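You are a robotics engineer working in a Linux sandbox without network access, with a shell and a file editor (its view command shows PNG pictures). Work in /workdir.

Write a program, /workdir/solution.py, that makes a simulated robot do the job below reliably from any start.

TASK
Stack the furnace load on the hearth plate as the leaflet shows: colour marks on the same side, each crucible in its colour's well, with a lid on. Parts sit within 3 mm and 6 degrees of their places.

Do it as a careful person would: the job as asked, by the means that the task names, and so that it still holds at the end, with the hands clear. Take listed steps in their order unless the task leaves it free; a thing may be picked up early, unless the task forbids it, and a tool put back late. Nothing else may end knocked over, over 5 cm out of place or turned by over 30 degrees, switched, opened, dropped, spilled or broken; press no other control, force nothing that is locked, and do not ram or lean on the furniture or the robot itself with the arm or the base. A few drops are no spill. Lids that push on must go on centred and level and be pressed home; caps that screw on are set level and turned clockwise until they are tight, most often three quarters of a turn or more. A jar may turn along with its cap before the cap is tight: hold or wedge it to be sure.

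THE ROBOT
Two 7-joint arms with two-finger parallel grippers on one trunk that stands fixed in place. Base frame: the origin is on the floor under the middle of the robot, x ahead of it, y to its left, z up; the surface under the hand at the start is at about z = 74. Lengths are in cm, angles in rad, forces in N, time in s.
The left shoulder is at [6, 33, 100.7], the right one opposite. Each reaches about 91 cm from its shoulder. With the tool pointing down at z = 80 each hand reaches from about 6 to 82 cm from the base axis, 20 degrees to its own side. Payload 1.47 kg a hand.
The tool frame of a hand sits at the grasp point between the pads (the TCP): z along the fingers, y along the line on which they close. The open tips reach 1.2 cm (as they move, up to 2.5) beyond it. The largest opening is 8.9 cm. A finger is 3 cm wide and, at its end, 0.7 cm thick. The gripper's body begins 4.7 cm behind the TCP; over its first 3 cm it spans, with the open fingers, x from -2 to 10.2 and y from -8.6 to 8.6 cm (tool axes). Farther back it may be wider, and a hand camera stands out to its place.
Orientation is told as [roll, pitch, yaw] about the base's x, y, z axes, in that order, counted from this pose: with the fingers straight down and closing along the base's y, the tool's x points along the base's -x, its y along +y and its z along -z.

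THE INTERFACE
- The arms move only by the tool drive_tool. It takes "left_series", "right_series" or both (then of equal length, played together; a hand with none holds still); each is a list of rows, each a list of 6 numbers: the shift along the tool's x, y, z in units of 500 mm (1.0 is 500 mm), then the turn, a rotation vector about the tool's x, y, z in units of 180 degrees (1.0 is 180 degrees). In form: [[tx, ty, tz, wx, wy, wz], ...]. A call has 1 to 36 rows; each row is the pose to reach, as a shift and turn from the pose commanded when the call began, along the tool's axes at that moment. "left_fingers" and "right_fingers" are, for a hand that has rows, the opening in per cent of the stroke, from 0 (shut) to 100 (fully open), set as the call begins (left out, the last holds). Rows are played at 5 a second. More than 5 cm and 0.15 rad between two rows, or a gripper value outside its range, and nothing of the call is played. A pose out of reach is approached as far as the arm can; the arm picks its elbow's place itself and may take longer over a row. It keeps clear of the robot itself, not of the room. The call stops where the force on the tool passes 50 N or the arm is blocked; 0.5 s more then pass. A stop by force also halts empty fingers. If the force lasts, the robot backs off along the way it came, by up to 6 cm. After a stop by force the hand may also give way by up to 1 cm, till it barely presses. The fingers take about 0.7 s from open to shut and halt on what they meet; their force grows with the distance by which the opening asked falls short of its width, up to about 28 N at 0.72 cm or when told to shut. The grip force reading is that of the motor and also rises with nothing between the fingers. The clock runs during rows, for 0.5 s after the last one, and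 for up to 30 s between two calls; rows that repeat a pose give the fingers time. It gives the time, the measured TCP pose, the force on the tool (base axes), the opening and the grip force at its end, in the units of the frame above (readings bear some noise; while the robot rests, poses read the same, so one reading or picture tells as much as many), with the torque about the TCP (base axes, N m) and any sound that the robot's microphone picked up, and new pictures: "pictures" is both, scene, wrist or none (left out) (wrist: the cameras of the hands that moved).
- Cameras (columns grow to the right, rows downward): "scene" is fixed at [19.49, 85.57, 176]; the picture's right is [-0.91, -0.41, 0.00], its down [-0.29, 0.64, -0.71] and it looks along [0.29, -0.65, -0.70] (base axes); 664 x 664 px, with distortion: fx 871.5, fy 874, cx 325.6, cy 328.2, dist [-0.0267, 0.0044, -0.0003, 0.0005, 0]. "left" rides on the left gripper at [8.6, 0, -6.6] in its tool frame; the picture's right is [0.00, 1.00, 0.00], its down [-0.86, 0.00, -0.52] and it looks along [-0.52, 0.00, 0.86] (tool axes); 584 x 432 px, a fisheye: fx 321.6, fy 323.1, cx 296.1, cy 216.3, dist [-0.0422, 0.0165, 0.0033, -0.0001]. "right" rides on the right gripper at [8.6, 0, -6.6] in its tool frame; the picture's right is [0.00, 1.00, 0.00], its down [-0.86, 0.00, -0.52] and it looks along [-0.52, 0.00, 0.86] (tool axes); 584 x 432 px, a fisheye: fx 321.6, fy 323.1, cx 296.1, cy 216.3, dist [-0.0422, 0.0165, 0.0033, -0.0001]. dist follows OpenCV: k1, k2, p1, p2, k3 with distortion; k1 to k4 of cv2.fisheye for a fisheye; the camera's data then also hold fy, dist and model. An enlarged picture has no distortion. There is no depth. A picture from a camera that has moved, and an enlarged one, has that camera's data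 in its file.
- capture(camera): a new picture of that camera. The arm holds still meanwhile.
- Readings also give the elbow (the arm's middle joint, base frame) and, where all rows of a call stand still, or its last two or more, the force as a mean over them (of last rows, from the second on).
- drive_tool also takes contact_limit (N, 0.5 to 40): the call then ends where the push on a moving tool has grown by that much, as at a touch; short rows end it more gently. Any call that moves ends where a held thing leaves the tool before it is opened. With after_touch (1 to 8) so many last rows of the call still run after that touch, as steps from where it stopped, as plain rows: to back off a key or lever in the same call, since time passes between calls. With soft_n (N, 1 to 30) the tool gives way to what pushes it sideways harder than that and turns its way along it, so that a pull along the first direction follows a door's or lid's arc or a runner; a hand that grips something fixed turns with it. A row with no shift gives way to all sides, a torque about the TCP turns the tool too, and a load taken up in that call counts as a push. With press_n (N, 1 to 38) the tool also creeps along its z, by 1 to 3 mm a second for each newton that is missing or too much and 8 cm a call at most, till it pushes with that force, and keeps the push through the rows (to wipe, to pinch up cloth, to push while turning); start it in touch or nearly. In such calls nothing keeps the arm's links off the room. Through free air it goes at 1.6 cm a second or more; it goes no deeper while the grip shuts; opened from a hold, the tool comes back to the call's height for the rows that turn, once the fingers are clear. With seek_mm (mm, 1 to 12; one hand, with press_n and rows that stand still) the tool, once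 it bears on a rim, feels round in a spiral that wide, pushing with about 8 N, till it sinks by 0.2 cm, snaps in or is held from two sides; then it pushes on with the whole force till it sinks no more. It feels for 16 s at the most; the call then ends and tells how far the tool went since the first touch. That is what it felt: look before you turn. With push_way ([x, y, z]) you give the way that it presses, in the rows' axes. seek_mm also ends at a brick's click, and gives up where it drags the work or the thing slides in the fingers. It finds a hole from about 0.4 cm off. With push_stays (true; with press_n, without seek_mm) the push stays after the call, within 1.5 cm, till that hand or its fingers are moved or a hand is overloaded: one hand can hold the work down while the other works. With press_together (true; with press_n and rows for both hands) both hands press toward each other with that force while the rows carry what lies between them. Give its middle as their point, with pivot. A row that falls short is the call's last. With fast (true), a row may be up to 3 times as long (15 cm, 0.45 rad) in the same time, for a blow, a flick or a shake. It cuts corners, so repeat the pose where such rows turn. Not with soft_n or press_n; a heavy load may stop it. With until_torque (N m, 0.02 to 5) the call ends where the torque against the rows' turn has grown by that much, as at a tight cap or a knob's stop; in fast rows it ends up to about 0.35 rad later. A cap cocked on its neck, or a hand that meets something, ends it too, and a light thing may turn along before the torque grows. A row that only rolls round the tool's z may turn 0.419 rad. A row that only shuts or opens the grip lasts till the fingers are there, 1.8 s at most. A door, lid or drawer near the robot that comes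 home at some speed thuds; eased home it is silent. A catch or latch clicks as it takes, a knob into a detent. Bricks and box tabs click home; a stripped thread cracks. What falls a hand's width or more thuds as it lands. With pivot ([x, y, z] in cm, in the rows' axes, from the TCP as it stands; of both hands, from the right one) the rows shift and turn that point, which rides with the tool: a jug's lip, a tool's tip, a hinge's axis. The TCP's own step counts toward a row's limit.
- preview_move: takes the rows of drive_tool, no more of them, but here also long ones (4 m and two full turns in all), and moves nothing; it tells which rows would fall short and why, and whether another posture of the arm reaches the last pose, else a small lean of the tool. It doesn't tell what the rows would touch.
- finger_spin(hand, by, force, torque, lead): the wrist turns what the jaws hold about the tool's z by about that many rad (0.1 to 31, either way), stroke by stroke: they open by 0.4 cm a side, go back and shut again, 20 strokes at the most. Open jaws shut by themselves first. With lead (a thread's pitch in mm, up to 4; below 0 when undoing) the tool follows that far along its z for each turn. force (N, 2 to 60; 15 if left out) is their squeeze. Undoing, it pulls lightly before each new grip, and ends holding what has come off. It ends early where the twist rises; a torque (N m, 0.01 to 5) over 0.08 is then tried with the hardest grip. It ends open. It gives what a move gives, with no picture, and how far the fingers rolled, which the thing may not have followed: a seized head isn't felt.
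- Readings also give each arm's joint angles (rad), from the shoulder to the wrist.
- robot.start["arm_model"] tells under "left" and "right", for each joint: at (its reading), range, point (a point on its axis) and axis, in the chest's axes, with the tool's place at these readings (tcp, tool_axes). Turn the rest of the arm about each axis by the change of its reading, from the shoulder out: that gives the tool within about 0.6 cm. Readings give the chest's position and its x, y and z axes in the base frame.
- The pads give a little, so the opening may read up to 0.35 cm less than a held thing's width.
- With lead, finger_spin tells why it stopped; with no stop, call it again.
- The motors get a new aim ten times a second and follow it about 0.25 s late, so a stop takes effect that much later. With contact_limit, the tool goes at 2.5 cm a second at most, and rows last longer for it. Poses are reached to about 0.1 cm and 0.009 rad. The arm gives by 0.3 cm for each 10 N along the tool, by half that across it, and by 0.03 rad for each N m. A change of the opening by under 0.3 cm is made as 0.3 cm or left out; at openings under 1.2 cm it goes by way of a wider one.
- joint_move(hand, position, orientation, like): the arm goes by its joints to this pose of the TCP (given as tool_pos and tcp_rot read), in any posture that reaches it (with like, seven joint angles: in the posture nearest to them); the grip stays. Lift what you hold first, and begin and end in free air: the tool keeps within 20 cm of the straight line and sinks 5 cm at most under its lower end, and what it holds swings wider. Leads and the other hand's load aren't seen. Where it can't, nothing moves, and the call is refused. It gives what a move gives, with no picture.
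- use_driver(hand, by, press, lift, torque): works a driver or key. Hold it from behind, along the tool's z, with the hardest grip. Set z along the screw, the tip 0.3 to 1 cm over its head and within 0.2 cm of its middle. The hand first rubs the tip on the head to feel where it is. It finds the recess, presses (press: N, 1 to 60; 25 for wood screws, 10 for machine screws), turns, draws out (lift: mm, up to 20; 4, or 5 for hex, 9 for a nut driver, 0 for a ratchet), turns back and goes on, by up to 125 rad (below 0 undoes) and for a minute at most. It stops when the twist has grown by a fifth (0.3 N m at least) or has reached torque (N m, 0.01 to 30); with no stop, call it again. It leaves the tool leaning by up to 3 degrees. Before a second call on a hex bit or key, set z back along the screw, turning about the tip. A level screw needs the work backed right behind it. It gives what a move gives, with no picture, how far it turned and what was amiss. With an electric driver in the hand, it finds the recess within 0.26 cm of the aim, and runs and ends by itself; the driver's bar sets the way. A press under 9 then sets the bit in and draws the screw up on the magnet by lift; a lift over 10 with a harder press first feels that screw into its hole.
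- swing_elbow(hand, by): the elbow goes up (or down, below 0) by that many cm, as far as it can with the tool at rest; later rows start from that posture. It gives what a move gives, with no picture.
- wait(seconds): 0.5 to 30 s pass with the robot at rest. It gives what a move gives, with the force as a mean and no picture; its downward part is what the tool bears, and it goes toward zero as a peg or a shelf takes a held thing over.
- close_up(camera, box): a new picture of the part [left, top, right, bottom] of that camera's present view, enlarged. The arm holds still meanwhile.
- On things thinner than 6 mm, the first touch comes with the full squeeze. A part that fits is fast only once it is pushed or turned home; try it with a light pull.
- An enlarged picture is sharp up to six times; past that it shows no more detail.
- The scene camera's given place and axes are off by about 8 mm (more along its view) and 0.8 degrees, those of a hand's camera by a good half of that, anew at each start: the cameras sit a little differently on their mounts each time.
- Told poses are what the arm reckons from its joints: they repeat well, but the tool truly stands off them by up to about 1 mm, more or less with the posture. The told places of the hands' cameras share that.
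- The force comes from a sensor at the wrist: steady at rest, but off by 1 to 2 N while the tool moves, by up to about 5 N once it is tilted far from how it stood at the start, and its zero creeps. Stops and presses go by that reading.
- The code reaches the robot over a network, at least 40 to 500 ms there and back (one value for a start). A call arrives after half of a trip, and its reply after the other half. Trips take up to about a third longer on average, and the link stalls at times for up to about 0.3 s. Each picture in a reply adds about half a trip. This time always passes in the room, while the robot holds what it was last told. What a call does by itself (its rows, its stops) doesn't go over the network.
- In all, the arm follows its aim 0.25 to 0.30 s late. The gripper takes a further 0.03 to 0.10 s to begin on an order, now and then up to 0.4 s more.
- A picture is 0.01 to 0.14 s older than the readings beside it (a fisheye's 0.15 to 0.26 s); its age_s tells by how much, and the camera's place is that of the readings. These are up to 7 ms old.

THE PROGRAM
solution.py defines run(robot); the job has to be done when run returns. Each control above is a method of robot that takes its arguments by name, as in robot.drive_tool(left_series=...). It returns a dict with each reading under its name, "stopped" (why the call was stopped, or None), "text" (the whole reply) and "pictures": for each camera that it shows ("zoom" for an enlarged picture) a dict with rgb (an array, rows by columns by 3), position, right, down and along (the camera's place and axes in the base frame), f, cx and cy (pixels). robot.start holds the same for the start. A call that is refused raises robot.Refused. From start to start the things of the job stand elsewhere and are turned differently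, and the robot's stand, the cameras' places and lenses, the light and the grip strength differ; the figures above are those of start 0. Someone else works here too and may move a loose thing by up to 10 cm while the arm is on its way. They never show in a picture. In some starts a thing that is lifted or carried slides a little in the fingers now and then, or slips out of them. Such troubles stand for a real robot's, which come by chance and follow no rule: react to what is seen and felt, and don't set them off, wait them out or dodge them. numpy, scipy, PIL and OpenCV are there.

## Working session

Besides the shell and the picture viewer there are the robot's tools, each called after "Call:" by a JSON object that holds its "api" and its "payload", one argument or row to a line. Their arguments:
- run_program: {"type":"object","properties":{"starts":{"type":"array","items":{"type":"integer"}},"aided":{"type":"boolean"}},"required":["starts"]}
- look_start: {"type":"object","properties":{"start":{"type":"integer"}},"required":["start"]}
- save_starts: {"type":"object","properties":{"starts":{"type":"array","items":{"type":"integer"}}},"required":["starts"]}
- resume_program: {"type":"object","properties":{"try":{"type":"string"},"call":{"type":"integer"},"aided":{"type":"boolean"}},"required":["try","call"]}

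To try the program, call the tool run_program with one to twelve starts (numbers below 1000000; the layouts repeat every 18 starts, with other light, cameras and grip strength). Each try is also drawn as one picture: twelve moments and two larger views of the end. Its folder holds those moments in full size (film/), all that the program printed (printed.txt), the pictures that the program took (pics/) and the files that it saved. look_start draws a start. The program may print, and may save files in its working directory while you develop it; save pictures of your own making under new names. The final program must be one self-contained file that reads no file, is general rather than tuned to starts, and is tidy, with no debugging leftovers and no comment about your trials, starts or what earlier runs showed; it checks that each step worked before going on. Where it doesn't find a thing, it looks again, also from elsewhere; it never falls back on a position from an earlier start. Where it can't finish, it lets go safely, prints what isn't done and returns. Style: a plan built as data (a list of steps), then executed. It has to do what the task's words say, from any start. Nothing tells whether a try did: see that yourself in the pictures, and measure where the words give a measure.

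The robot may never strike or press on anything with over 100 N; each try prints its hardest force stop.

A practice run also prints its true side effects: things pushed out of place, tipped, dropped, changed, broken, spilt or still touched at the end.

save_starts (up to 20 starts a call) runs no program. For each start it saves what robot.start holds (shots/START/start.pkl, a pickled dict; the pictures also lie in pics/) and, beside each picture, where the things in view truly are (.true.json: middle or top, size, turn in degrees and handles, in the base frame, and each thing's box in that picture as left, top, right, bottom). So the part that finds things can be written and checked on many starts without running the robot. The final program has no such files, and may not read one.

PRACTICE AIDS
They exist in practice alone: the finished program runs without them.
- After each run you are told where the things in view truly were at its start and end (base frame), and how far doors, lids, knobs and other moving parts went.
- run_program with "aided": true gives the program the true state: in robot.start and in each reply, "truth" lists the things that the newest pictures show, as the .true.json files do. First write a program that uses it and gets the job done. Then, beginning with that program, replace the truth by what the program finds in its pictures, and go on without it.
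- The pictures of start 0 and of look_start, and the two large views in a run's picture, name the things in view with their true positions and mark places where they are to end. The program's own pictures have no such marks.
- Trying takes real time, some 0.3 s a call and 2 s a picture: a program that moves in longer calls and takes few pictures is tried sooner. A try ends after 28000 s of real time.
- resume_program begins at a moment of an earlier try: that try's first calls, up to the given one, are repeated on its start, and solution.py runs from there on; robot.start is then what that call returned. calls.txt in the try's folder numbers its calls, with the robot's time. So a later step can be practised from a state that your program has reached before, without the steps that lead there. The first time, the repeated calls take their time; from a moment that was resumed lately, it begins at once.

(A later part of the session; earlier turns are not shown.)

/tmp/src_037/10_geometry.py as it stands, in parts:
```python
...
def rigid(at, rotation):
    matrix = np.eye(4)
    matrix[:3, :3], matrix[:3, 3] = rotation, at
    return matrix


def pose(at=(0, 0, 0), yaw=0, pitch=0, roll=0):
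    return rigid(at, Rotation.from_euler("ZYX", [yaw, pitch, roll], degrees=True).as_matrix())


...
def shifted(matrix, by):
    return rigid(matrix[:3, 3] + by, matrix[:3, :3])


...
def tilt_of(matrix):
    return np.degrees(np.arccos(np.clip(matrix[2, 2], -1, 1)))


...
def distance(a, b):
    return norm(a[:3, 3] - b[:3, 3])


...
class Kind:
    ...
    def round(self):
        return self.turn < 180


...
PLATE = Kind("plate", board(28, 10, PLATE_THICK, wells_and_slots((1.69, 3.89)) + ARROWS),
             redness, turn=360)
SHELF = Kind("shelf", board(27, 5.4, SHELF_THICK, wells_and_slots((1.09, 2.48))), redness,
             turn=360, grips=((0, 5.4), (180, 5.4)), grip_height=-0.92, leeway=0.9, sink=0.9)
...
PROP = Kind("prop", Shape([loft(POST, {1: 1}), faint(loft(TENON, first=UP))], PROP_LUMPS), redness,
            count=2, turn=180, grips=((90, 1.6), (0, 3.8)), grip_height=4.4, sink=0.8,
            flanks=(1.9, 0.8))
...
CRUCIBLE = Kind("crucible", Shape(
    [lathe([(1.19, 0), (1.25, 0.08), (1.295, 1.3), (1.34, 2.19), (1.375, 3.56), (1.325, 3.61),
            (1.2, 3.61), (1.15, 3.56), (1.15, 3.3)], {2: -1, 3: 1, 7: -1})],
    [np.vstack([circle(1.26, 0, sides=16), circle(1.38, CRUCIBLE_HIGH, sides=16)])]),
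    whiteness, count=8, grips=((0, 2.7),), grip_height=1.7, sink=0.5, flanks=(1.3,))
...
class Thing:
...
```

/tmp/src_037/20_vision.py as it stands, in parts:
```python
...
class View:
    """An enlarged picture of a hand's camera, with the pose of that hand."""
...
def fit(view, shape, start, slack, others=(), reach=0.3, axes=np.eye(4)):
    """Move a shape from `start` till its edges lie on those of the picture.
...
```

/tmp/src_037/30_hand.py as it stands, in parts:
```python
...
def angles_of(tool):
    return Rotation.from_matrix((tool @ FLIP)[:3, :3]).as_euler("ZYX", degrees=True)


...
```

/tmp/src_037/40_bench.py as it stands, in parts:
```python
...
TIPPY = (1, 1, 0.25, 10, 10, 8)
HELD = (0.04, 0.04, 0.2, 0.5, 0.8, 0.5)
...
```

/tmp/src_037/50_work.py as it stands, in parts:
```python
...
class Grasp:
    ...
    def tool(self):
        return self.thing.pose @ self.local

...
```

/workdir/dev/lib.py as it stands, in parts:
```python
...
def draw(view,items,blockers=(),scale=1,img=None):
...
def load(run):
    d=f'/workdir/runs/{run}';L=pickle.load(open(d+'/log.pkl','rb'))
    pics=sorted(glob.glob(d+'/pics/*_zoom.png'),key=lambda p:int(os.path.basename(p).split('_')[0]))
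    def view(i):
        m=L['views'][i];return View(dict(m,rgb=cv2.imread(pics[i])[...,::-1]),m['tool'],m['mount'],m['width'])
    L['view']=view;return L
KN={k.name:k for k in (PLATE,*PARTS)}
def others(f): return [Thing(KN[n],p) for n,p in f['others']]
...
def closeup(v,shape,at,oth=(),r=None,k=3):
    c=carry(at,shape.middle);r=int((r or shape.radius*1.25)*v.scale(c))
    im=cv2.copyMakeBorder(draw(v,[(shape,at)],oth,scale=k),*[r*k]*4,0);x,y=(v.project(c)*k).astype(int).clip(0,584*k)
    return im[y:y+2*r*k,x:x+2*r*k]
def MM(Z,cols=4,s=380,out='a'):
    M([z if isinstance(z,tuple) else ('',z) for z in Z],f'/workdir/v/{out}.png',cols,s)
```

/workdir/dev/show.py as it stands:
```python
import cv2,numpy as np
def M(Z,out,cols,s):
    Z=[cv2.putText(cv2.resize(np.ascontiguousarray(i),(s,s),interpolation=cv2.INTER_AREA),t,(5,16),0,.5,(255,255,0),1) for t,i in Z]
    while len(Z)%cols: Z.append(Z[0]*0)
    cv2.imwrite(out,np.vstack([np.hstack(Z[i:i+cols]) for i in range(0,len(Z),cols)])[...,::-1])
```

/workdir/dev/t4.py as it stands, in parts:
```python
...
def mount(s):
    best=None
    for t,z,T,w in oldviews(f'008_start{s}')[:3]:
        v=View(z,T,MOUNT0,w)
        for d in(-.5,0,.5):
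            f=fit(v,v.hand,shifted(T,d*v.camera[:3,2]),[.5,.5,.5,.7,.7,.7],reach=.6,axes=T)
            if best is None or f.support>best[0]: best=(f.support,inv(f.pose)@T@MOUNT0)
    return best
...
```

Call:
{"api": "run_program", "payload": {
  "starts": [500014,500010]
}}

```text
start 500014: the program ran to its end; ended at 787 s after 414 calls; force stops 0; side effects: none; picture: runs/039_start500014/film.png
truly, at the start (base frame, cm): hearth plate middle [59.8, -1.8, 75.5], turned 92.0 degrees; kiln shelf middle [71.5, -3.0, 75.1], turned -90.0 degrees; kiln prop middle [72.0, 31.7, 78.4], turned -109.0 degrees; kiln prop middle [70.2, -37.5, 78.4], turned -85.0 degrees; firing ring middle [65.0, 36.9, 75.0], turned -90.0 degrees; red powder crucible middle [72.5, 17.3, 76.4], turned -77.0 degrees; crucible lid middle [53.8, 28.9, 75.3], turned -134.0 degrees; green powder crucible middle [61.0, 30.4, 76.4], turned -20.0 degrees; crucible lid middle [65.0, 17.9, 75.5], turned -90.0 degrees; yellow powder crucible middle [64.4, -38.0, 76.4], turned -85.0 degrees; crucible lid middle [53.3, 22.7, 75.1], turned 100.0 degrees; blue powder crucible middle [57.1, -25.8, 76.4], turned -85.0 degrees; crucible lid middle [58.5, 16.1, 75.6], turned -126.0 degrees; black powder crucible middle [69.7, 22.9, 76.4], turned -44.0 degrees; crucible lid middle [58.2, -38.6, 75.5], turned -85.0 degrees; pink powder crucible middle [59.4, 25.5, 76.4], turned -23.0 degrees
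truly, at the end (base frame, cm): hearth plate middle [59.8, -1.8, 75.5], turned 92.0 degrees; kiln shelf middle [59.8, -1.8, 82.7], turned 92.0 degrees; kiln prop middle [59.5, 9.8, 79.2], turned -88.0 degrees; kiln prop middle [60.2, -13.4, 79.2], turned -88.0 degrees; firing ring middle [63.3, -1.7, 76.6], turned -176.0 degrees; red powder crucible middle [60.1, -9.1, 77.5], turned -121.0 degrees; crucible lid middle [59.6, 5.5, 86.7], turned 166.0 degrees; green powder crucible middle [60.0, -4.2, 77.5], turned 176.0 degrees; crucible lid middle [60.0, -4.2, 79.6], turned -149.0 degrees; yellow powder crucible middle [59.8, 0.7, 77.5], turned -20.0 degrees; crucible lid middle [59.8, 0.6, 79.6], turned 85.0 degrees; blue powder crucible middle [59.6, 5.4, 77.5], turned -174.0 degrees; crucible lid middle [59.7, 5.4, 79.6], turned 84.0 degrees; black powder crucible middle [60.0, -9.0, 84.6], turned -73.0 degrees; crucible lid middle [59.7, 0.6, 86.7], turned -8.0 degrees; pink powder crucible middle [59.9, -4.2, 84.6], turned -81.0 degrees
lid of the pink crucible: the part is not between the fingers

start 500010: the program ran to its end; ended at 777 s after 401 calls; force stops 0; side effects: none; picture: runs/039_start500010/film.png
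truly, at the start (base frame, cm): hearth plate middle [57.9, 0.7, 75.5], turned -84.0 degrees; kiln shelf middle [71.5, 2.0, 75.1], turned -90.0 degrees; kiln prop middle [69.4, 35.3, 78.4], turned -149.0 degrees; kiln prop middle [69.9, -32.6, 78.4], turned -89.0 degrees; firing ring middle [65.0, 41.9, 75.0], turned -90.0 degrees; red powder crucible middle [65.0, 29.3, 76.4], turned -90.0 degrees; crucible lid middle [60.0, 30.3, 75.5], turned -73.0 degrees; green powder crucible middle [53.2, 28.3, 76.0], turned -158.0 degrees; crucible lid middle [59.4, 23.1, 75.5], turned -164.0 degrees; yellow powder crucible middle [64.1, -32.8, 76.4], turned -89.0 degrees; crucible lid middle [72.9, 26.6, 75.5], turned -163.0 degrees; blue powder crucible middle [57.6, -20.1, 76.4], turned -89.0 degrees; crucible lid middle [65.4, 23.5, 75.5], turned 76.0 degrees; black powder crucible middle [53.7, 33.8, 76.0], turned 126.0 degrees; crucible lid middle [57.9, -32.9, 75.5], turned -89.0 degrees; pink powder crucible middle [65.0, 35.7, 76.4], turned -90.0 degrees
truly, at the end (base frame, cm): hearth plate middle [57.9, 0.7, 75.5], turned -84.0 degrees; kiln shelf middle [57.8, 0.6, 82.7], turned -84.0 degrees; kiln prop middle [56.6, 12.2, 79.2], turned 96.0 degrees; kiln prop middle [59.1, -10.8, 79.2], turned -84.0 degrees; firing ring middle [54.3, 0.4, 76.6], turned -130.0 degrees; red powder crucible middle [57.1, 7.8, 77.5], turned -160.0 degrees; crucible lid middle [57.1, 7.7, 86.7], turned -82.0 degrees; green powder crucible middle [57.7, 3.1, 77.5], turned 59.0 degrees; crucible lid middle [57.1, 7.9, 79.6], turned 157.0 degrees; yellow powder crucible middle [58.2, -1.6, 77.5], turned -24.0 degrees; crucible lid middle [57.6, 3.0, 86.7], turned 128.0 degrees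; blue powder crucible middle [58.7, -6.5, 77.5], turned -22.0 degrees; crucible lid middle [57.7, 3.0, 79.6], turned 36.0 degrees; black powder crucible middle [57.1, 7.8, 84.6], turned 101.0 degrees; crucible lid middle [58.7, -6.4, 86.7], turned -67.0 degrees; pink powder crucible middle [57.6, 3.0, 84.6], turned -143.0 degrees
```

```bash
cd /workdir && cat > dev/pics.py <<'EOF'
import sys,glob,os,cv2,json; sys.path.insert(0,'dev')
from show import M
import numpy as np
d='runs/'+sys.argv[1]
pics=sorted(glob.glob(d+'/pics/*_zoom.png'),key=lambda p:int(os.path.basename(p).split('_')[0]))
if len(sys.argv)==2:
    for i,p in enumerate(pics):
        j=json.load(open(p[:-4]+'.json'))
        if i>=68: print(i,os.path.basename(p),np.round(j['position'],1),round(j['f']),end=' | ' if i%3 else '\n')
else:
    M([(str(i),cv2.imread(pics[int(i)])[...,::-1].copy()) for i in sys.argv[2:]],'/workdir/v/a.png',4,440)
EOF
python3 dev/pics.py 038_start500014
```

```text
68 273_zoom.png [64.4 -2.1 94. ] 597 | 69 275_zoom.png [ 59.8  -1.6 106.1] 286
70 278_zoom.png [72.9 -2.1 98.2] 286 | 71 281_zoom.png [71.2  4.2 95.6] 286 | 72 284_zoom.png [71.4  4.  85.9] 286
73 291_zoom.png [67.2 -8.9 95.5] 286 | 74 294_zoom.png [60.2 -9.  94.8] 286 | 75 302_zoom.png [67.2 -9.  95.5] 286
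76 305_zoom.png [60.1 -9.  94.8] 286 | 77 313_zoom.png [60.  -8.7 97.7] 286 | 78 315_zoom.png [ 68.4  -3.3 105.4] 286
79 317_zoom.png [ 62.7   6.3 105.4] 286 | 80 320_zoom.png [ 59.9 -10.9  93.2] 286 | 81 324_zoom.png [ 60.2 -11.   92. ] 286
82 330_zoom.png [ 67.3 -10.7  93.8] 286 | 83 333_zoom.png [ 60.1 -10.6  93.2] 286 | 84 338_zoom.png [ 60.1 -10.6  96.3] 286
85 340_zoom.png [76.6 21.4 95.2] 403 | 86 344_zoom.png [76.5 21.1 87.7] 597 | 87 350_zoom.png [ 65.1 -14.   97.3] 403
88 352_zoom.png [ 65.1 -14.   96.6] 597 | 89 357_zoom.png [ 65.2 -14.  100.2] 597 | 90 359_zoom.png [67.8 23.1 97.1] 403
91 361_zoom.png [67.8 23.  86.1] 597 | 92 366_zoom.png [ 64.6 -11.8  98.8] 403 | 93 368_zoom.png [ 64.4 -11.8  94.9] 597
94 374_zoom.png [ 64.5 -11.8  98.6] 597 | 95 377_zoom.png [ 66.2 -31.9  95.9] 403 | 96 381_zoom.png [ 66.1 -31.9  86. ] 597
97 386_zoom.png [63.8  8.1 99. ] 403 | 98 388_zoom.png [63.7  8.3 95. ] 597 | 99 394_zoom.png [63.7  8.4 98.5] 597
100 396_zoom.png [ 72.2 -31.1  97.1] 403 | 101 398_zoom.png [ 72.4 -31.1  86. ] 597 | 102 403_zoom.png [63.5 13.  99. ] 403
103 405_zoom.png [63.5 13.1 95. ] 597 | 104 410_zoom.png [63.5 13.  98.3] 597 | 105 412_zoom.png [ 77.6 -22.5  97.2] 403
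106 415_zoom.png [ 77.6 -22.4  85.3] 597 | 107 420_zoom.png [68.4 -6.8 98.4] 403 | 108 423_zoom.png [68.3 -6.5 97.7] 597
109 428_zoom.png [ 68.4  -6.5 100.7] 597 | 110 430_zoom.png [ 78.4 -31.1  98.2] 403 | 111 432_zoom.png [ 78.5 -30.9  85.3] 597
112 437_zoom.png [68.2 -1.9 99.3] 403 | 113 441_zoom.png [ 59.9  -2.  106.1] 286 | 114 443_zoom.png [ 71.8  -1.6 103.9] 286
115 446_zoom.png [62.   4.3 99.1] 403 | 116 449_zoom.png [ 60.1  -1.8 106.1] 286 | 117 451_zoom.png [ 71.9  -1.5 104. ] 286
118 462_zoom.png [52.6 -9.5 97.1] 403 | 119 466_zoom.png [52.8 -9.6 85.3] 597 | 120 471_zoom.png [ 62.5 -12.6  99.3] 403
121 474_zoom.png [ 62.3 -12.6  97.6] 597 | 122 479_zoom.png [ 62.5 -12.8 101. ] 597 | 123 482_zoom.png [ 66.7 -38.5  98.3] 403
124 484_zoom.png [ 66.7 -38.4  85.3] 597 | 125 489_zoom.png [63.8  8.4 99.3] 403 | 126 491_zoom.png [63.8  8.3 97.2] 597
127 496_zoom.png [ 63.8   8.4 100.7] 597 | 128 500_zoom.png [ 59.5  28.8 100.7] 403 | 129 503_zoom.png [59.9 28.9 87.1] 597
130 508_zoom.png [64.4 -1.8 99.4] 403 | 131 510_zoom.png [64.3 -2.  97.4] 597 | 132 515_zoom.png [ 64.5  -1.9 100.9] 597
133 517_zoom.png [ 60.1  -1.7 106.1] 286 | 134 519_zoom.png [ 71.   -1.3 106.2] 286 | 
```

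```bash
cd /workdir && python3 dev/pics.py 038_start500014 72 73 74 76 77 78 80 83 110 111 112 115
```

```text
(no output)
```

View /workdir/v/a.png

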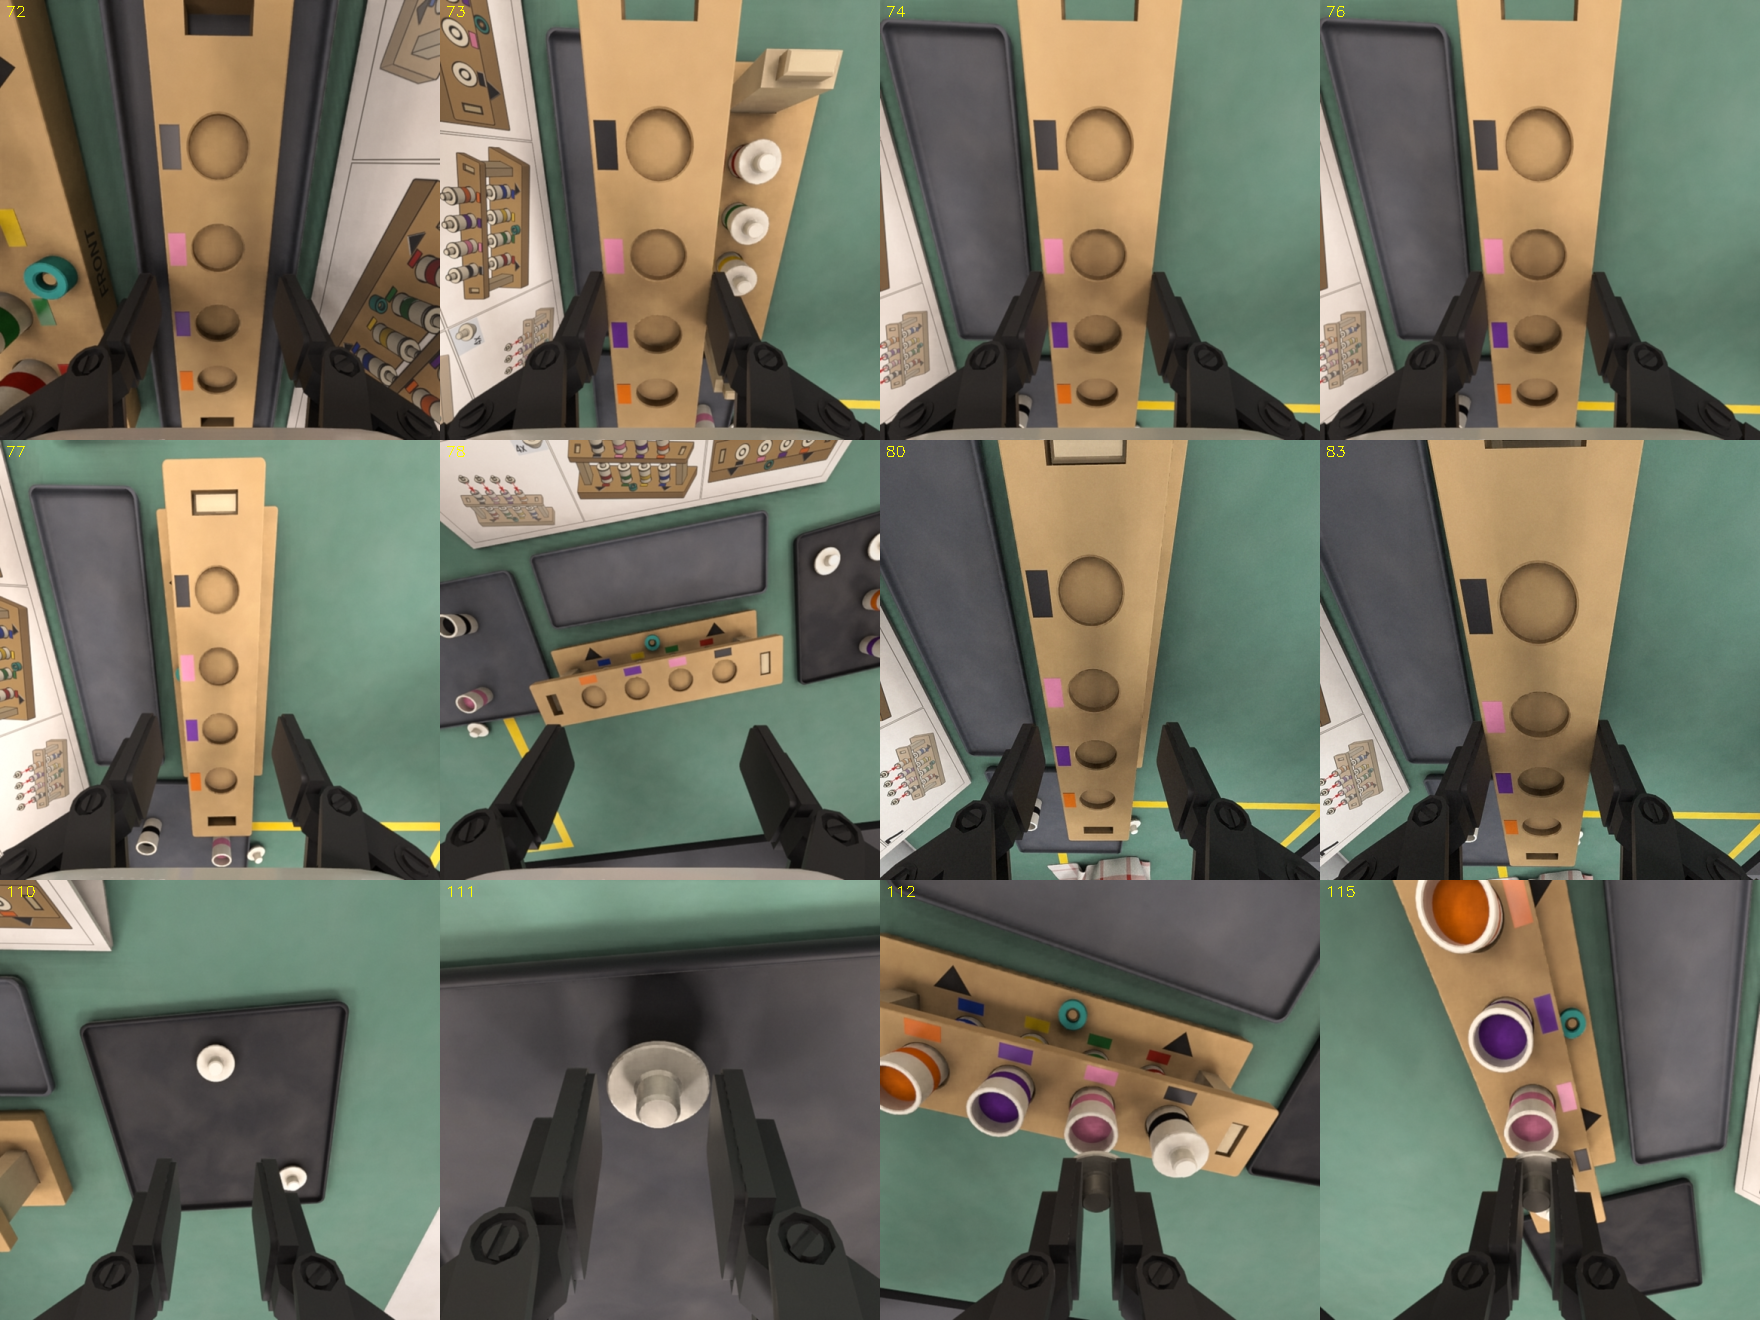

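```bash
cd /workdir && cat > dev/nolog.py <<'EOF'
import json
from lib import *
def _pics(run): return sorted(glob.glob(f'/workdir/runs/{run}/pics/*_zoom.png'),key=lambda p:int(os.path.basename(p).split('_')[0]))
def _cam(j): return rigid(j['position'],np.array([j['right'],j['down'],j['along']]).T)
def borrow(run,ref):
    """views of a run without log, mounts from a logged run of the same start"""
    R=pickle.load(open(f'/workdir/runs/{ref}/log.pkl','rb'));rp=_pics(ref)
    cams=[k['camera'] for n,k,_ in R['calls'] if n=='close_up'];mount={};nom={}
    for i,c in enumerate(cams):
        mount[c]=R['views'][i]['mount'];nom[c]=inv(R['views'][i]['tool'])@_cam(json.load(open(rp[i][:-4]+'.json')))
    P=_pics(run)
    def view(i,hand,width):
        j=json.load(open(P[i][:-4]+'.json'))
        return View(dict(j,rgb=cv2.imread(P[i])[...,::-1]),_cam(j)@inv(nom[hand]),mount[hand],width)
    return view
EOF
cat > dev/t88.py <<'EOF'
import sys; sys.path.insert(0,'dev')
from nolog import *
view=borrow('038_start500014','039_start500014')
true=pose((59.9,-4.3,82.8));Z=[]
for n,h,w in ((94,'left',3.5),(112,'right',1.2),(115,'right',1.2)):
    v=view(n,h,w)
    for dx,dy in ((0,0),(.2,0),(-.2,0),(0,.2),(0,-.2),(.35,0),(-.35,0),(0,.35),(0,-.35)):
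        f=fit(v,CRUCIBLE.shape,shifted(true,(dx,dy,0)),(1,1,0.15,5,5,3) if n==94 else (1,1,.1,.01,.01,2))
        print(n,(dx,dy),f.pose[:3,3].round(2),round(tilt_of(f.pose),1),round(f.support,2),round(f.share,2))
    Z.append((str(n),closeup(v,CRUCIBLE.shape,true,r=4)))
MM(Z,3,450)
EOF
python3 dev/t88.py; grep -A12 "STEP shelf\|STEP pink cr" runs/039_start500014/out.txt | cut -c1-170; grep "SITS" runs/039_start500014/out.txt | tail -14 | cut -c1-150
```

```text
94 (0, 0) [60.   -4.29 82.67] 0.3 0.92 1.0
94 (0.2, 0) [60.   -4.29 82.67] 0.3 0.92 1.0
94 (-0.2, 0) [60.02 -4.26 82.74] 4.7 0.44 1.0
94 (0, 0.2) [60.   -4.29 82.67] 0.3 0.92 1.0
94 (0, -0.2) [60.   -4.29 82.67] 0.3 0.92 1.0
94 (0.35, 0) [60.   -4.29 82.67] 0.3 0.92 1.0
94 (-0.35, 0) [59.83 -4.23 82.72] 2.7 0.34 1.0
94 (0, 0.35) [59.78 -3.7  82.79] 9.8 0.51 1.0
94 (0, -0.35) [59.99 -4.27 82.77] 2.4 0.74 1.0
112 (0, 0) [59.8  -4.12 82.77] 0.0 0.85 0.99
112 (0.2, 0) [60.04 -4.11 82.82] 0.0 0.46 1.0
112 (-0.2, 0) [59.8  -4.12 82.78] 0.0 0.85 0.99
112 (0, 0.2) [59.8  -4.12 82.77] 0.0 0.85 0.99
112 (0, -0.2) [59.83 -4.33 82.79] 0.0 0.27 0.99
112 (0.35, 0) [60.04 -4.12 82.81] 0.0 0.46 1.0
112 (-0.35, 0) [59.56 -4.23 82.8 ] 0.0 0.41 0.95
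112 (0, 0.35) [59.8  -4.12 82.77] 0.0 0.85 0.99
112 (0, -0.35) [59.84 -4.38 82.79] 0.0 0.25 0.99
115 (0, 0) [59.71 -4.09 82.72] 0.0 0.91 0.99
115 (0.2, 0) [59.93 -4.15 82.8 ] 0.0 0.34 0.99
115 (-0.2, 0) [59.71 -4.09 82.72] 0.0 0.92 0.99
115 (0, 0.2) [59.71 -4.09 82.72] 0.0 0.92 0.99
115 (0, -0.2) [59.69 -4.42 82.79] 0.0 0.39 0.96
115 (0.35, 0) [60.13 -4.23 82.8 ] 0.0 0.35 0.99
115 (-0.35, 0) [59.71 -4.09 82.72] 0.0 0.91 0.99
115 (0, 0.35) [59.71 -4.09 82.72] 0.0 0.92 0.99
115 (0, -0.35) [59.69 -4.5  82.74] 0.0 0.35 0.94
 469.5 == STEP shelf
 469.5   grasp right True [71.31 -2.94 75.64|-89.9 -0.0 -0.0] tool [ 90. -10.   0.] w 5.4 cost 3.8
 488.7   c247 right {'contact_limit': 4} [71.45, -3.34, 77.94] w 6.28 F [0.2, 0.1, 0.5]  
 488.7     v73 measure shelf [71.38 -2.92 75.63|-89.9 -0.0 -0.0] d [-0.03  0.1   0.  ] tool [ 0.02 -0.07  2.35] s0.87 sh0.77
 488.7     v73 measure shelf [71.38 -2.92 75.62|-89.9 -0.0 -0.0] d [-0.03  0.34  0.4 ] tool [ 0.01 -0.08  2.36] s0.86 sh0.77
 490.4   c249 right {'contact_limit': 4} [71.4, -3.33, 77.07] w 6.28 F [0.0, 0.1, 0.5]  
 492.0   c250 right {'right_fingers': 0.0} [71.4, -3.33, 77.08] w 5.41 F [0.0, 0.1, 0.4]  
 500.1     v74 grip [0.15 0.00 1.50|179.9 10.2 -0.1] d [-0.  0.  0.] s0.87 rival 0.57 
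 500.1     v74 sight_base plate [59.65 -1.73 76.05|91.9 0.0 0.0] d [-0.09  0.03  0.16] tool [-1.81  7.08 10.78] s0.95 sh0.17
 503.2   c256 right {'contact_limit': 4} [59.63, -1.29, 86.44] w 5.41 F [0.6, 0.0, -2.6]  
 503.2     v75 grip [0.15 0.00 1.50|179.9 10.1 -0.1] d [ 0.  0. -0.] s0.86 rival 0.56 
 507.0   c259 right {'contact_limit': 4} [59.67, -1.31, 84.67] w 5.41 F [0.5, 0.2, -1.7] TOUCH 
 507.0   SHORT shelf [0.03 0.   0.07]
--
 545.6 == STEP pink crucible
 545.6   grasp left True [59.47 25.40 74.49|-1.8 0.0 0.0] tool [-2.  0.  0.] w 2.7 cost 2.1
 558.1   c286 left {'contact_limit': 4} [59.49, 25.41, 79.38] w 3.8 F [-0.3, -0.1, 0.2]  
 558.1     v83 measure crucible [59.43 25.41 74.49|-0.4 -0.0 0.0] d [-0.02 -0.02 -0.03] tool [-0.04 -0.01  4.89] s0.99 sh1.00
 558.1     v83 measure crucible [59.42 25.41 74.48|-2.2 -0.0 0.0] d [ 0.35 -0.03  0.35] tool [-0.06 -0.01  4.9 ] s0.98 sh1.00
 559.5   c288 left {'contact_limit': 4} [59.48, 25.38, 78.68] w 3.8 F [-0.2, 0.2, 0.2]  
 560.9   c289 left {'left_fingers': 0.0} [59.47, 25.38, 78.68] w 2.69 F [-0.4, 0.3, 0.4]  
 565.6     v84 grip [-0.05 -0.03 4.22|-0.0 -0.1 0.1] d [ 0.02  0.01 -0.03] s0.96 rival 0.38 
 565.6     v84 sight_base shelf [59.70 -2.01 83.19|91.9 0.0 -0.0] d [-0.05 -0.12  0.  ] tool [-2.14 -1.08  8.79] s0.85 sh0.64
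 568.5   c293 left {'contact_limit': 4} [59.83, -4.47, 88.37] w 2.69 F [-0.5, 0.1, -0.1]  
 568.5     v85 grip [-0.05 -0.03 4.22|-0.0 -0.1 0.1] d [ 0.01  0.   -0.  ] s0.98 rival 0.49 
 568.5     v85 sight_base shelf [59.77 -1.85 83.16|91.9 0.0 -0.0] d [ 0.06  0.15 -0.03] tool [-2.28 -1.35  5.19] s0.60 sh0.32
 571.9   c296 left {'contact_limit': 4} [59.87, -4.28, 86.92] w 2.69 F [-0.4, 0.1, 0.5] TOUCH 
 469.5   SITS lid of the blue crucible True [-0.16 -0.11 -0.03|-60.2 -0.6 0.3] s1.00 sh1.00
 509.6   SITS shelf True [0.02 -0.02 0.09|-0.3 -0.1 -0.2] s0.95 sh1.00
 545.6   SITS black crucible True [-0.03 -0.05 0.01|-120.5 -0.3 -0.1] s0.93 sh0.85
 574.5   SITS pink crucible True [-0.05 -0.06 0.07|-150.0 -0.1 0.2] s0.96 sh0.85
 608.5   SITS purple crucible True [0.02 -0.05 0.09|-29.9 -0.2 0.0] s0.93 sh0.85
 639.6   SITS orange crucible True [0.05 -0.07 0.07|-29.9 -0.0 -0.0] s0.95 sh0.85
 666.4   SITS lid of the black crucible True [0.02 0.03 -0.06|45.2 -1.1 0.0] s0.86 sh1.00
 710.3   SITS lid of the pink crucible True [-0.07 0.02 -0.01|135.2 -1.3 0.1] s0.99 sh1.00
 739.9   SITS lid of the purple crucible True [0.10 -0.02 -0.04|15.2 -1.4 0.2] s0.94 sh1.00
 773.0   SITS lid of the orange crucible True [-0.02 -0.05 0.04|-119.9 -1.7 -0.1] s0.99 sh1.00
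 780.3   SITS lid of the black crucible True [0.09 0.09 -0.04|45.2 -1.8 1.0] s0.98 sh1.00
 780.3   SITS lid of the pink crucible True [-0.01 0.06 -0.06|135.2 0.5 -1.2] s0.99 sh1.00
 780.3   SITS lid of the purple crucible True [0.07 -0.11 -0.04|15.2 1.1 -0.1] s0.99 sh1.00
 780.3   SITS lid of the orange crucible True [0.01 0.20 -0.01|-120.0 -1.3 -1.0] s0.99 sh1.00
```

View /workdir/v/a.png

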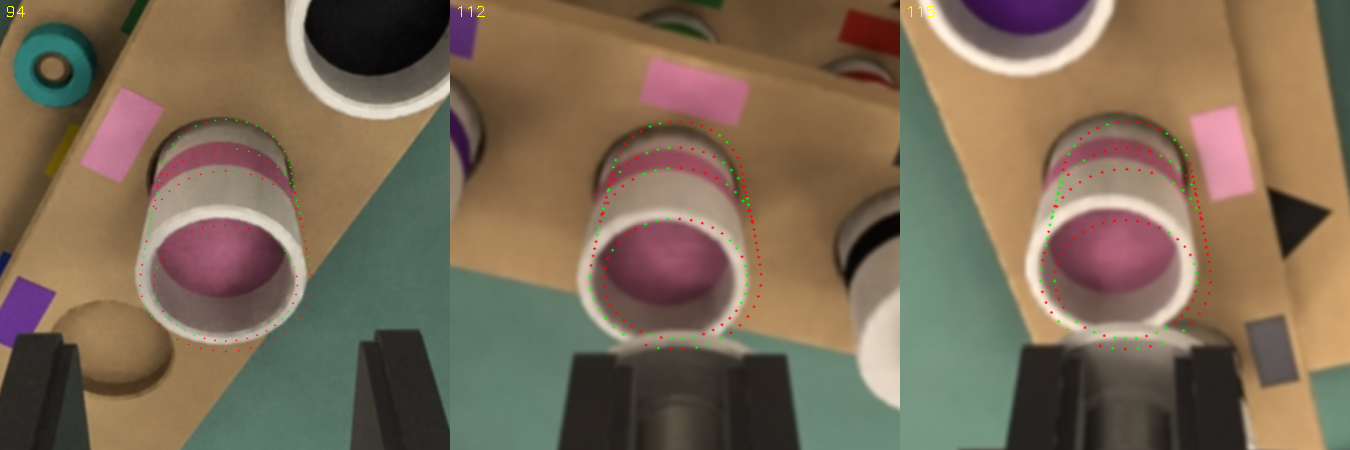

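```bash
cd /workdir && cat > dev/t89.py <<'EOF'
import sys; sys.path.insert(0,'dev')
from lib import *
from collections import defaultdict
S=defaultdict(list)
for d in sorted(glob.glob('runs/03[2349]_start*')):
    L=load(os.path.basename(d))
    for f in L['fits']:
        if f['who'][0]=='sight_base':
            S[f['kind']].append((f['support'],f['share'],norm((f['pose']-f['start'])[:2,3])))
            if f['support']<0.8 and f['share']>.12:
                v=L['view'](f['view']);k=KN[f['kind']]
                F=[fit(v,k.shape,shifted(f['start'],(x,y,0)),f['slack'],others(f)) for x,y in product((0,-.3,.3),repeat=2)]
                b=max(F,key=lambda g:g.support)
                if distance(b.pose,f['pose'])>.08: print(d[5:],f['view'],k.name,'was %.2f sh%.2f'%(f['support'],f['share']),(f['pose']-f['start'])[:3,3].round(2),'best %.2f'%b.support,(b.pose-f['start'])[:3,3].round(2),flush=True)
for k,a in S.items(): print(k,len(a),np.percentile(np.array(a),[0,1,5,50,95,100],axis=0).T)
EOF
python3 dev/t89.py; for d in runs/03[12349]_start*; do awk -v d=$d '/STEP shelf/{p=1} /STEP black/{p=0} p&&/press_n|!!/{print d, $0}' $d/out.txt | cut -c1-150; done
```

```text
032_start137 98 shelf was 0.77 sh0.14 [-0.08  0.01  0.12] best 0.83 [-0.04 -0.07  0.01]
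032_start138 102 shelf was 0.56 sh0.16 [-0.    0.06  0.08] best 0.91 [-0.04  0.01  0.01]
032_start141 94 shelf was 0.73 sh0.16 [0.09 0.01 0.09] best 0.82 [ 0.05 -0.    0.02]
032_start142 94 shelf was 0.66 sh0.16 [ 0.13 -0.01  0.08] best 0.71 [-0.04  0.02  0.08]
032_start143 99 shelf was 0.73 sh0.21 [0.06 0.06 0.14] best 0.89 [-0.03 -0.   -0.02]
033_start104729 89 shelf was 0.72 sh0.20 [0.1  0.09 0.18] best 0.98 [-0.02  0.01 -0.01]
033_start104729 94 shelf was 0.79 sh0.17 [0.05 0.04 0.07] best 0.93 [-0.01  0.01 -0.04]
033_start250001 95 shelf was 0.52 sh0.15 [ 0.05 -0.02  0.09] best 0.89 [ 0.02 -0.06  0.02]
033_start31416 95 shelf was 0.50 sh0.13 [-0.06 -0.01  0.12] best 0.82 [-0.01 -0.06  0.03]
033_start47777 90 shelf was 0.67 sh0.19 [0.17 0.14 0.25] best 0.95 [0.03 0.03 0.05]
033_start81818 94 shelf was 0.60 sh0.17 [-0.06 -0.01  0.04] best 0.88 [-0.03 -0.07 -0.03]
039_start500010 95 shelf was 0.66 sh0.15 [0.06 0.03 0.11] best 0.85 [-0.02 -0.05 -0.05]
039_start500014 85 shelf was 0.60 sh0.32 [ 0.06  0.15 -0.03] best 0.60 [0.24 0.06 0.18]
plate 392 [[0.576 0.671 0.729 0.923 1.    1.   ]
 [0.122 0.155 0.17  0.364 0.738 0.794]
 [0.001 0.005 0.011 0.051 0.172 0.355]]
crucible 418 [[0.667 0.832 0.868 0.927 0.976 1.   ]
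 [0.296 0.345 0.451 0.61  0.854 0.868]
 [0.001 0.004 0.008 0.036 0.138 0.302]]
shelf 208 [[0.5   0.558 0.647 0.871 0.939 0.956]
 [0.115 0.133 0.154 0.361 0.602 0.65 ]
 [0.003 0.007 0.013 0.044 0.165 0.311]]
runs/032_start140  537.1 !! put the part slipped out of the fingers
```

```bash
cd /workdir && cat > dev/t90.py <<'EOF'
import sys; sys.path.insert(0,'dev')
from nolog import *
view=borrow('038_start500014','039_start500014')
R=load('039_start500014')
f=[f for f in R['fits'] if f['view']==74 and f['who'][0]=='sight_base'][0]
oth=others(f)[:-1];sh=others(f)[-1];grip=inv(R['views'][74]['tool'])@sh.pose
def ps(T): return T[:3,3].round(2),Rotation.from_matrix(T[:3,:3]).as_euler('ZYX',degrees=True).round(2)
Z=[]
print('039',ps(f['pose']),ps(R['views'][75]['tool']@grip))
for n in (69,70):
    v=view(n,'right',8.9);g=fit(v,PLATE.shape,f['pose'],(1,1,.5,.5,.5,8),oth,reach=1);print(n,'plate',ps(g.pose),round(g.support,2))
for n in (73,74,75,76):
    v=view(n,'right',5.4)
    s=fit(v,SHELF.shape,v.tool@grip,HELD,axes=pose(yaw=angles_of(v.tool)[0]))
    s2=fit(v,SHELF.shape,v.tool@grip,TIPPY)
    print(n,'shelf',ps(s.pose),round(s.support,2),'free',ps(s2.pose),round(s2.support,2))
    if n in(73,75):
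        for x,y in product((0,-.3,.3),repeat=2):
            g=fit(v,PLATE.shape,shifted(f['pose'],(x,y,0)),f['slack'],oth+[Thing(SHELF,s.pose)])
            print('   plate',x,y,ps(g.pose),round(g.support,2),round(g.share,2))
        Z.append(draw(v,[(PLATE.shape,f['pose'])]+[(PROP.shape,t.pose) for t in oth if t.kind is PROP],[Thing(SHELF,s.pose)],scale=2))
v=view(77,'right',6.2)
s2=fit(v,SHELF.shape,pose((59.8,-1.8,83.4),92,2),TIPPY);print(77,ps(s2.pose),s2.support)
s2=fit(v,SHELF.shape,pose((59.8,-1.8,83.4),92,-2),TIPPY);print(77,ps(s2.pose),s2.support)
MM(Z,2,800)
EOF
python3 dev/t90.py | sed 's/array//g'
```

```text
039 (([59.65, -1.73, 76.05]), ([91.93,  0.  ,  0.  ])) (([59.64, -1.71, 84.99]), ([92.09,  0.14, -0.04]))
69 plate (([59.23, -2.4 , 76.4 ]), ([92.55,  0.69, -0.03])) 0.89
70 plate (([59.45, -2.27, 76.75]), ([92.96,  0.32,  0.02])) 0.95
73 shelf (([66.88, -2.01, 86.12]), ([92.04, -0.3 , -0.02])) 0.84 free (([66.87, -2.01, 86.12]), ([92.03, -0.29, -0.41])) 0.84
   plate 0 0 (([59.58, -1.7 , 76.02]), ([91.91,  0.  ,  0.  ])) 0.92 0.13
   plate 0 -0.3 (([59.58, -1.7 , 76.02]), ([91.91,  0.  ,  0.  ])) 0.92 0.13
   plate 0 0.3 (([59.57, -1.58, 76.01]), ([91.92,  0.  ,  0.  ])) 0.83 0.14
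   plate -0.3 0 (([59.58, -1.7 , 76.02]), ([91.91,  0.  ,  0.  ])) 0.92 0.13
   plate -0.3 -0.3 (([59.58, -1.7 , 76.02]), ([91.91,  0.  ,  0.  ])) 0.92 0.13
   plate -0.3 0.3 (([59.56, -1.59, 75.99]), ([91.92,  0.  ,  0.  ])) 0.85 0.14
   plate 0.3 0 (([59.58, -1.7 , 76.02]), ([91.91,  0.  ,  0.  ])) 0.92 0.13
   plate 0.3 -0.3 (([59.61, -1.73, 76.06]), ([91.91,  0.  ,  0.  ])) 0.97 0.1
   plate 0.3 0.3 (([59.59, -1.57, 76.04]), ([91.92,  0.  ,  0.  ])) 0.81 0.14
74 shelf (([59.92, -2.1 , 85.41]), ([91.62, -0.25,  0.01])) 0.85 free (([59.92, -2.1 , 85.41]), ([91.61, -0.23, -0.45])) 0.84
75 shelf (([66.91, -2.11, 86.06]), ([91.87, -0.29, -0.02])) 0.84 free (([66.91, -2.12, 86.06]), ([91.86, -0.29, -0.31])) 0.84
   plate 0 0 (([59.62, -1.71, 76.07]), ([91.88,  0.  ,  0.  ])) 0.91 0.14
   plate 0 -0.3 (([59.62, -1.71, 76.07]), ([91.87,  0.  ,  0.  ])) 0.91 0.14
   plate 0 0.3 (([59.57, -1.57, 76.  ]), ([91.89,  0.  ,  0.  ])) 0.81 0.14
   plate -0.3 0 (([59.62, -1.71, 76.07]), ([91.87,  0.  ,  0.  ])) 0.9 0.14
   plate -0.3 -0.3 (([59.62, -1.71, 76.07]), ([91.87,  0.  ,  0.  ])) 0.9 0.14
   plate -0.3 0.3 (([59.56, -1.57, 75.99]), ([91.89,  0.  ,  0.  ])) 0.82 0.14
   plate 0.3 0 (([59.62, -1.71, 76.07]), ([91.87,  0.  ,  0.  ])) 0.9 0.14
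   plate 0.3 -0.3 (([59.62, -1.71, 76.07]), ([91.88,  0.  ,  0.  ])) 0.9 0.14
   plate 0.3 0.3 (([59.57, -1.55, 76.01]), ([91.88,  0.  ,  0.  ])) 0.8 0.14
76 shelf (([59.82, -2.09, 85.4 ]), ([91.9 , -0.24,  0.04])) 0.85 free (([59.82, -2.09, 85.4 ]), ([91.88, -0.22, -0.23])) 0.85
77 (([59.84, -1.95, 83.67]), ([91.63, -2.29, -0.05])) 0.9477124183006536
77 (([59.84, -1.95, 83.67]), ([91.63, -2.29, -0.08])) 0.9475982532751092
```

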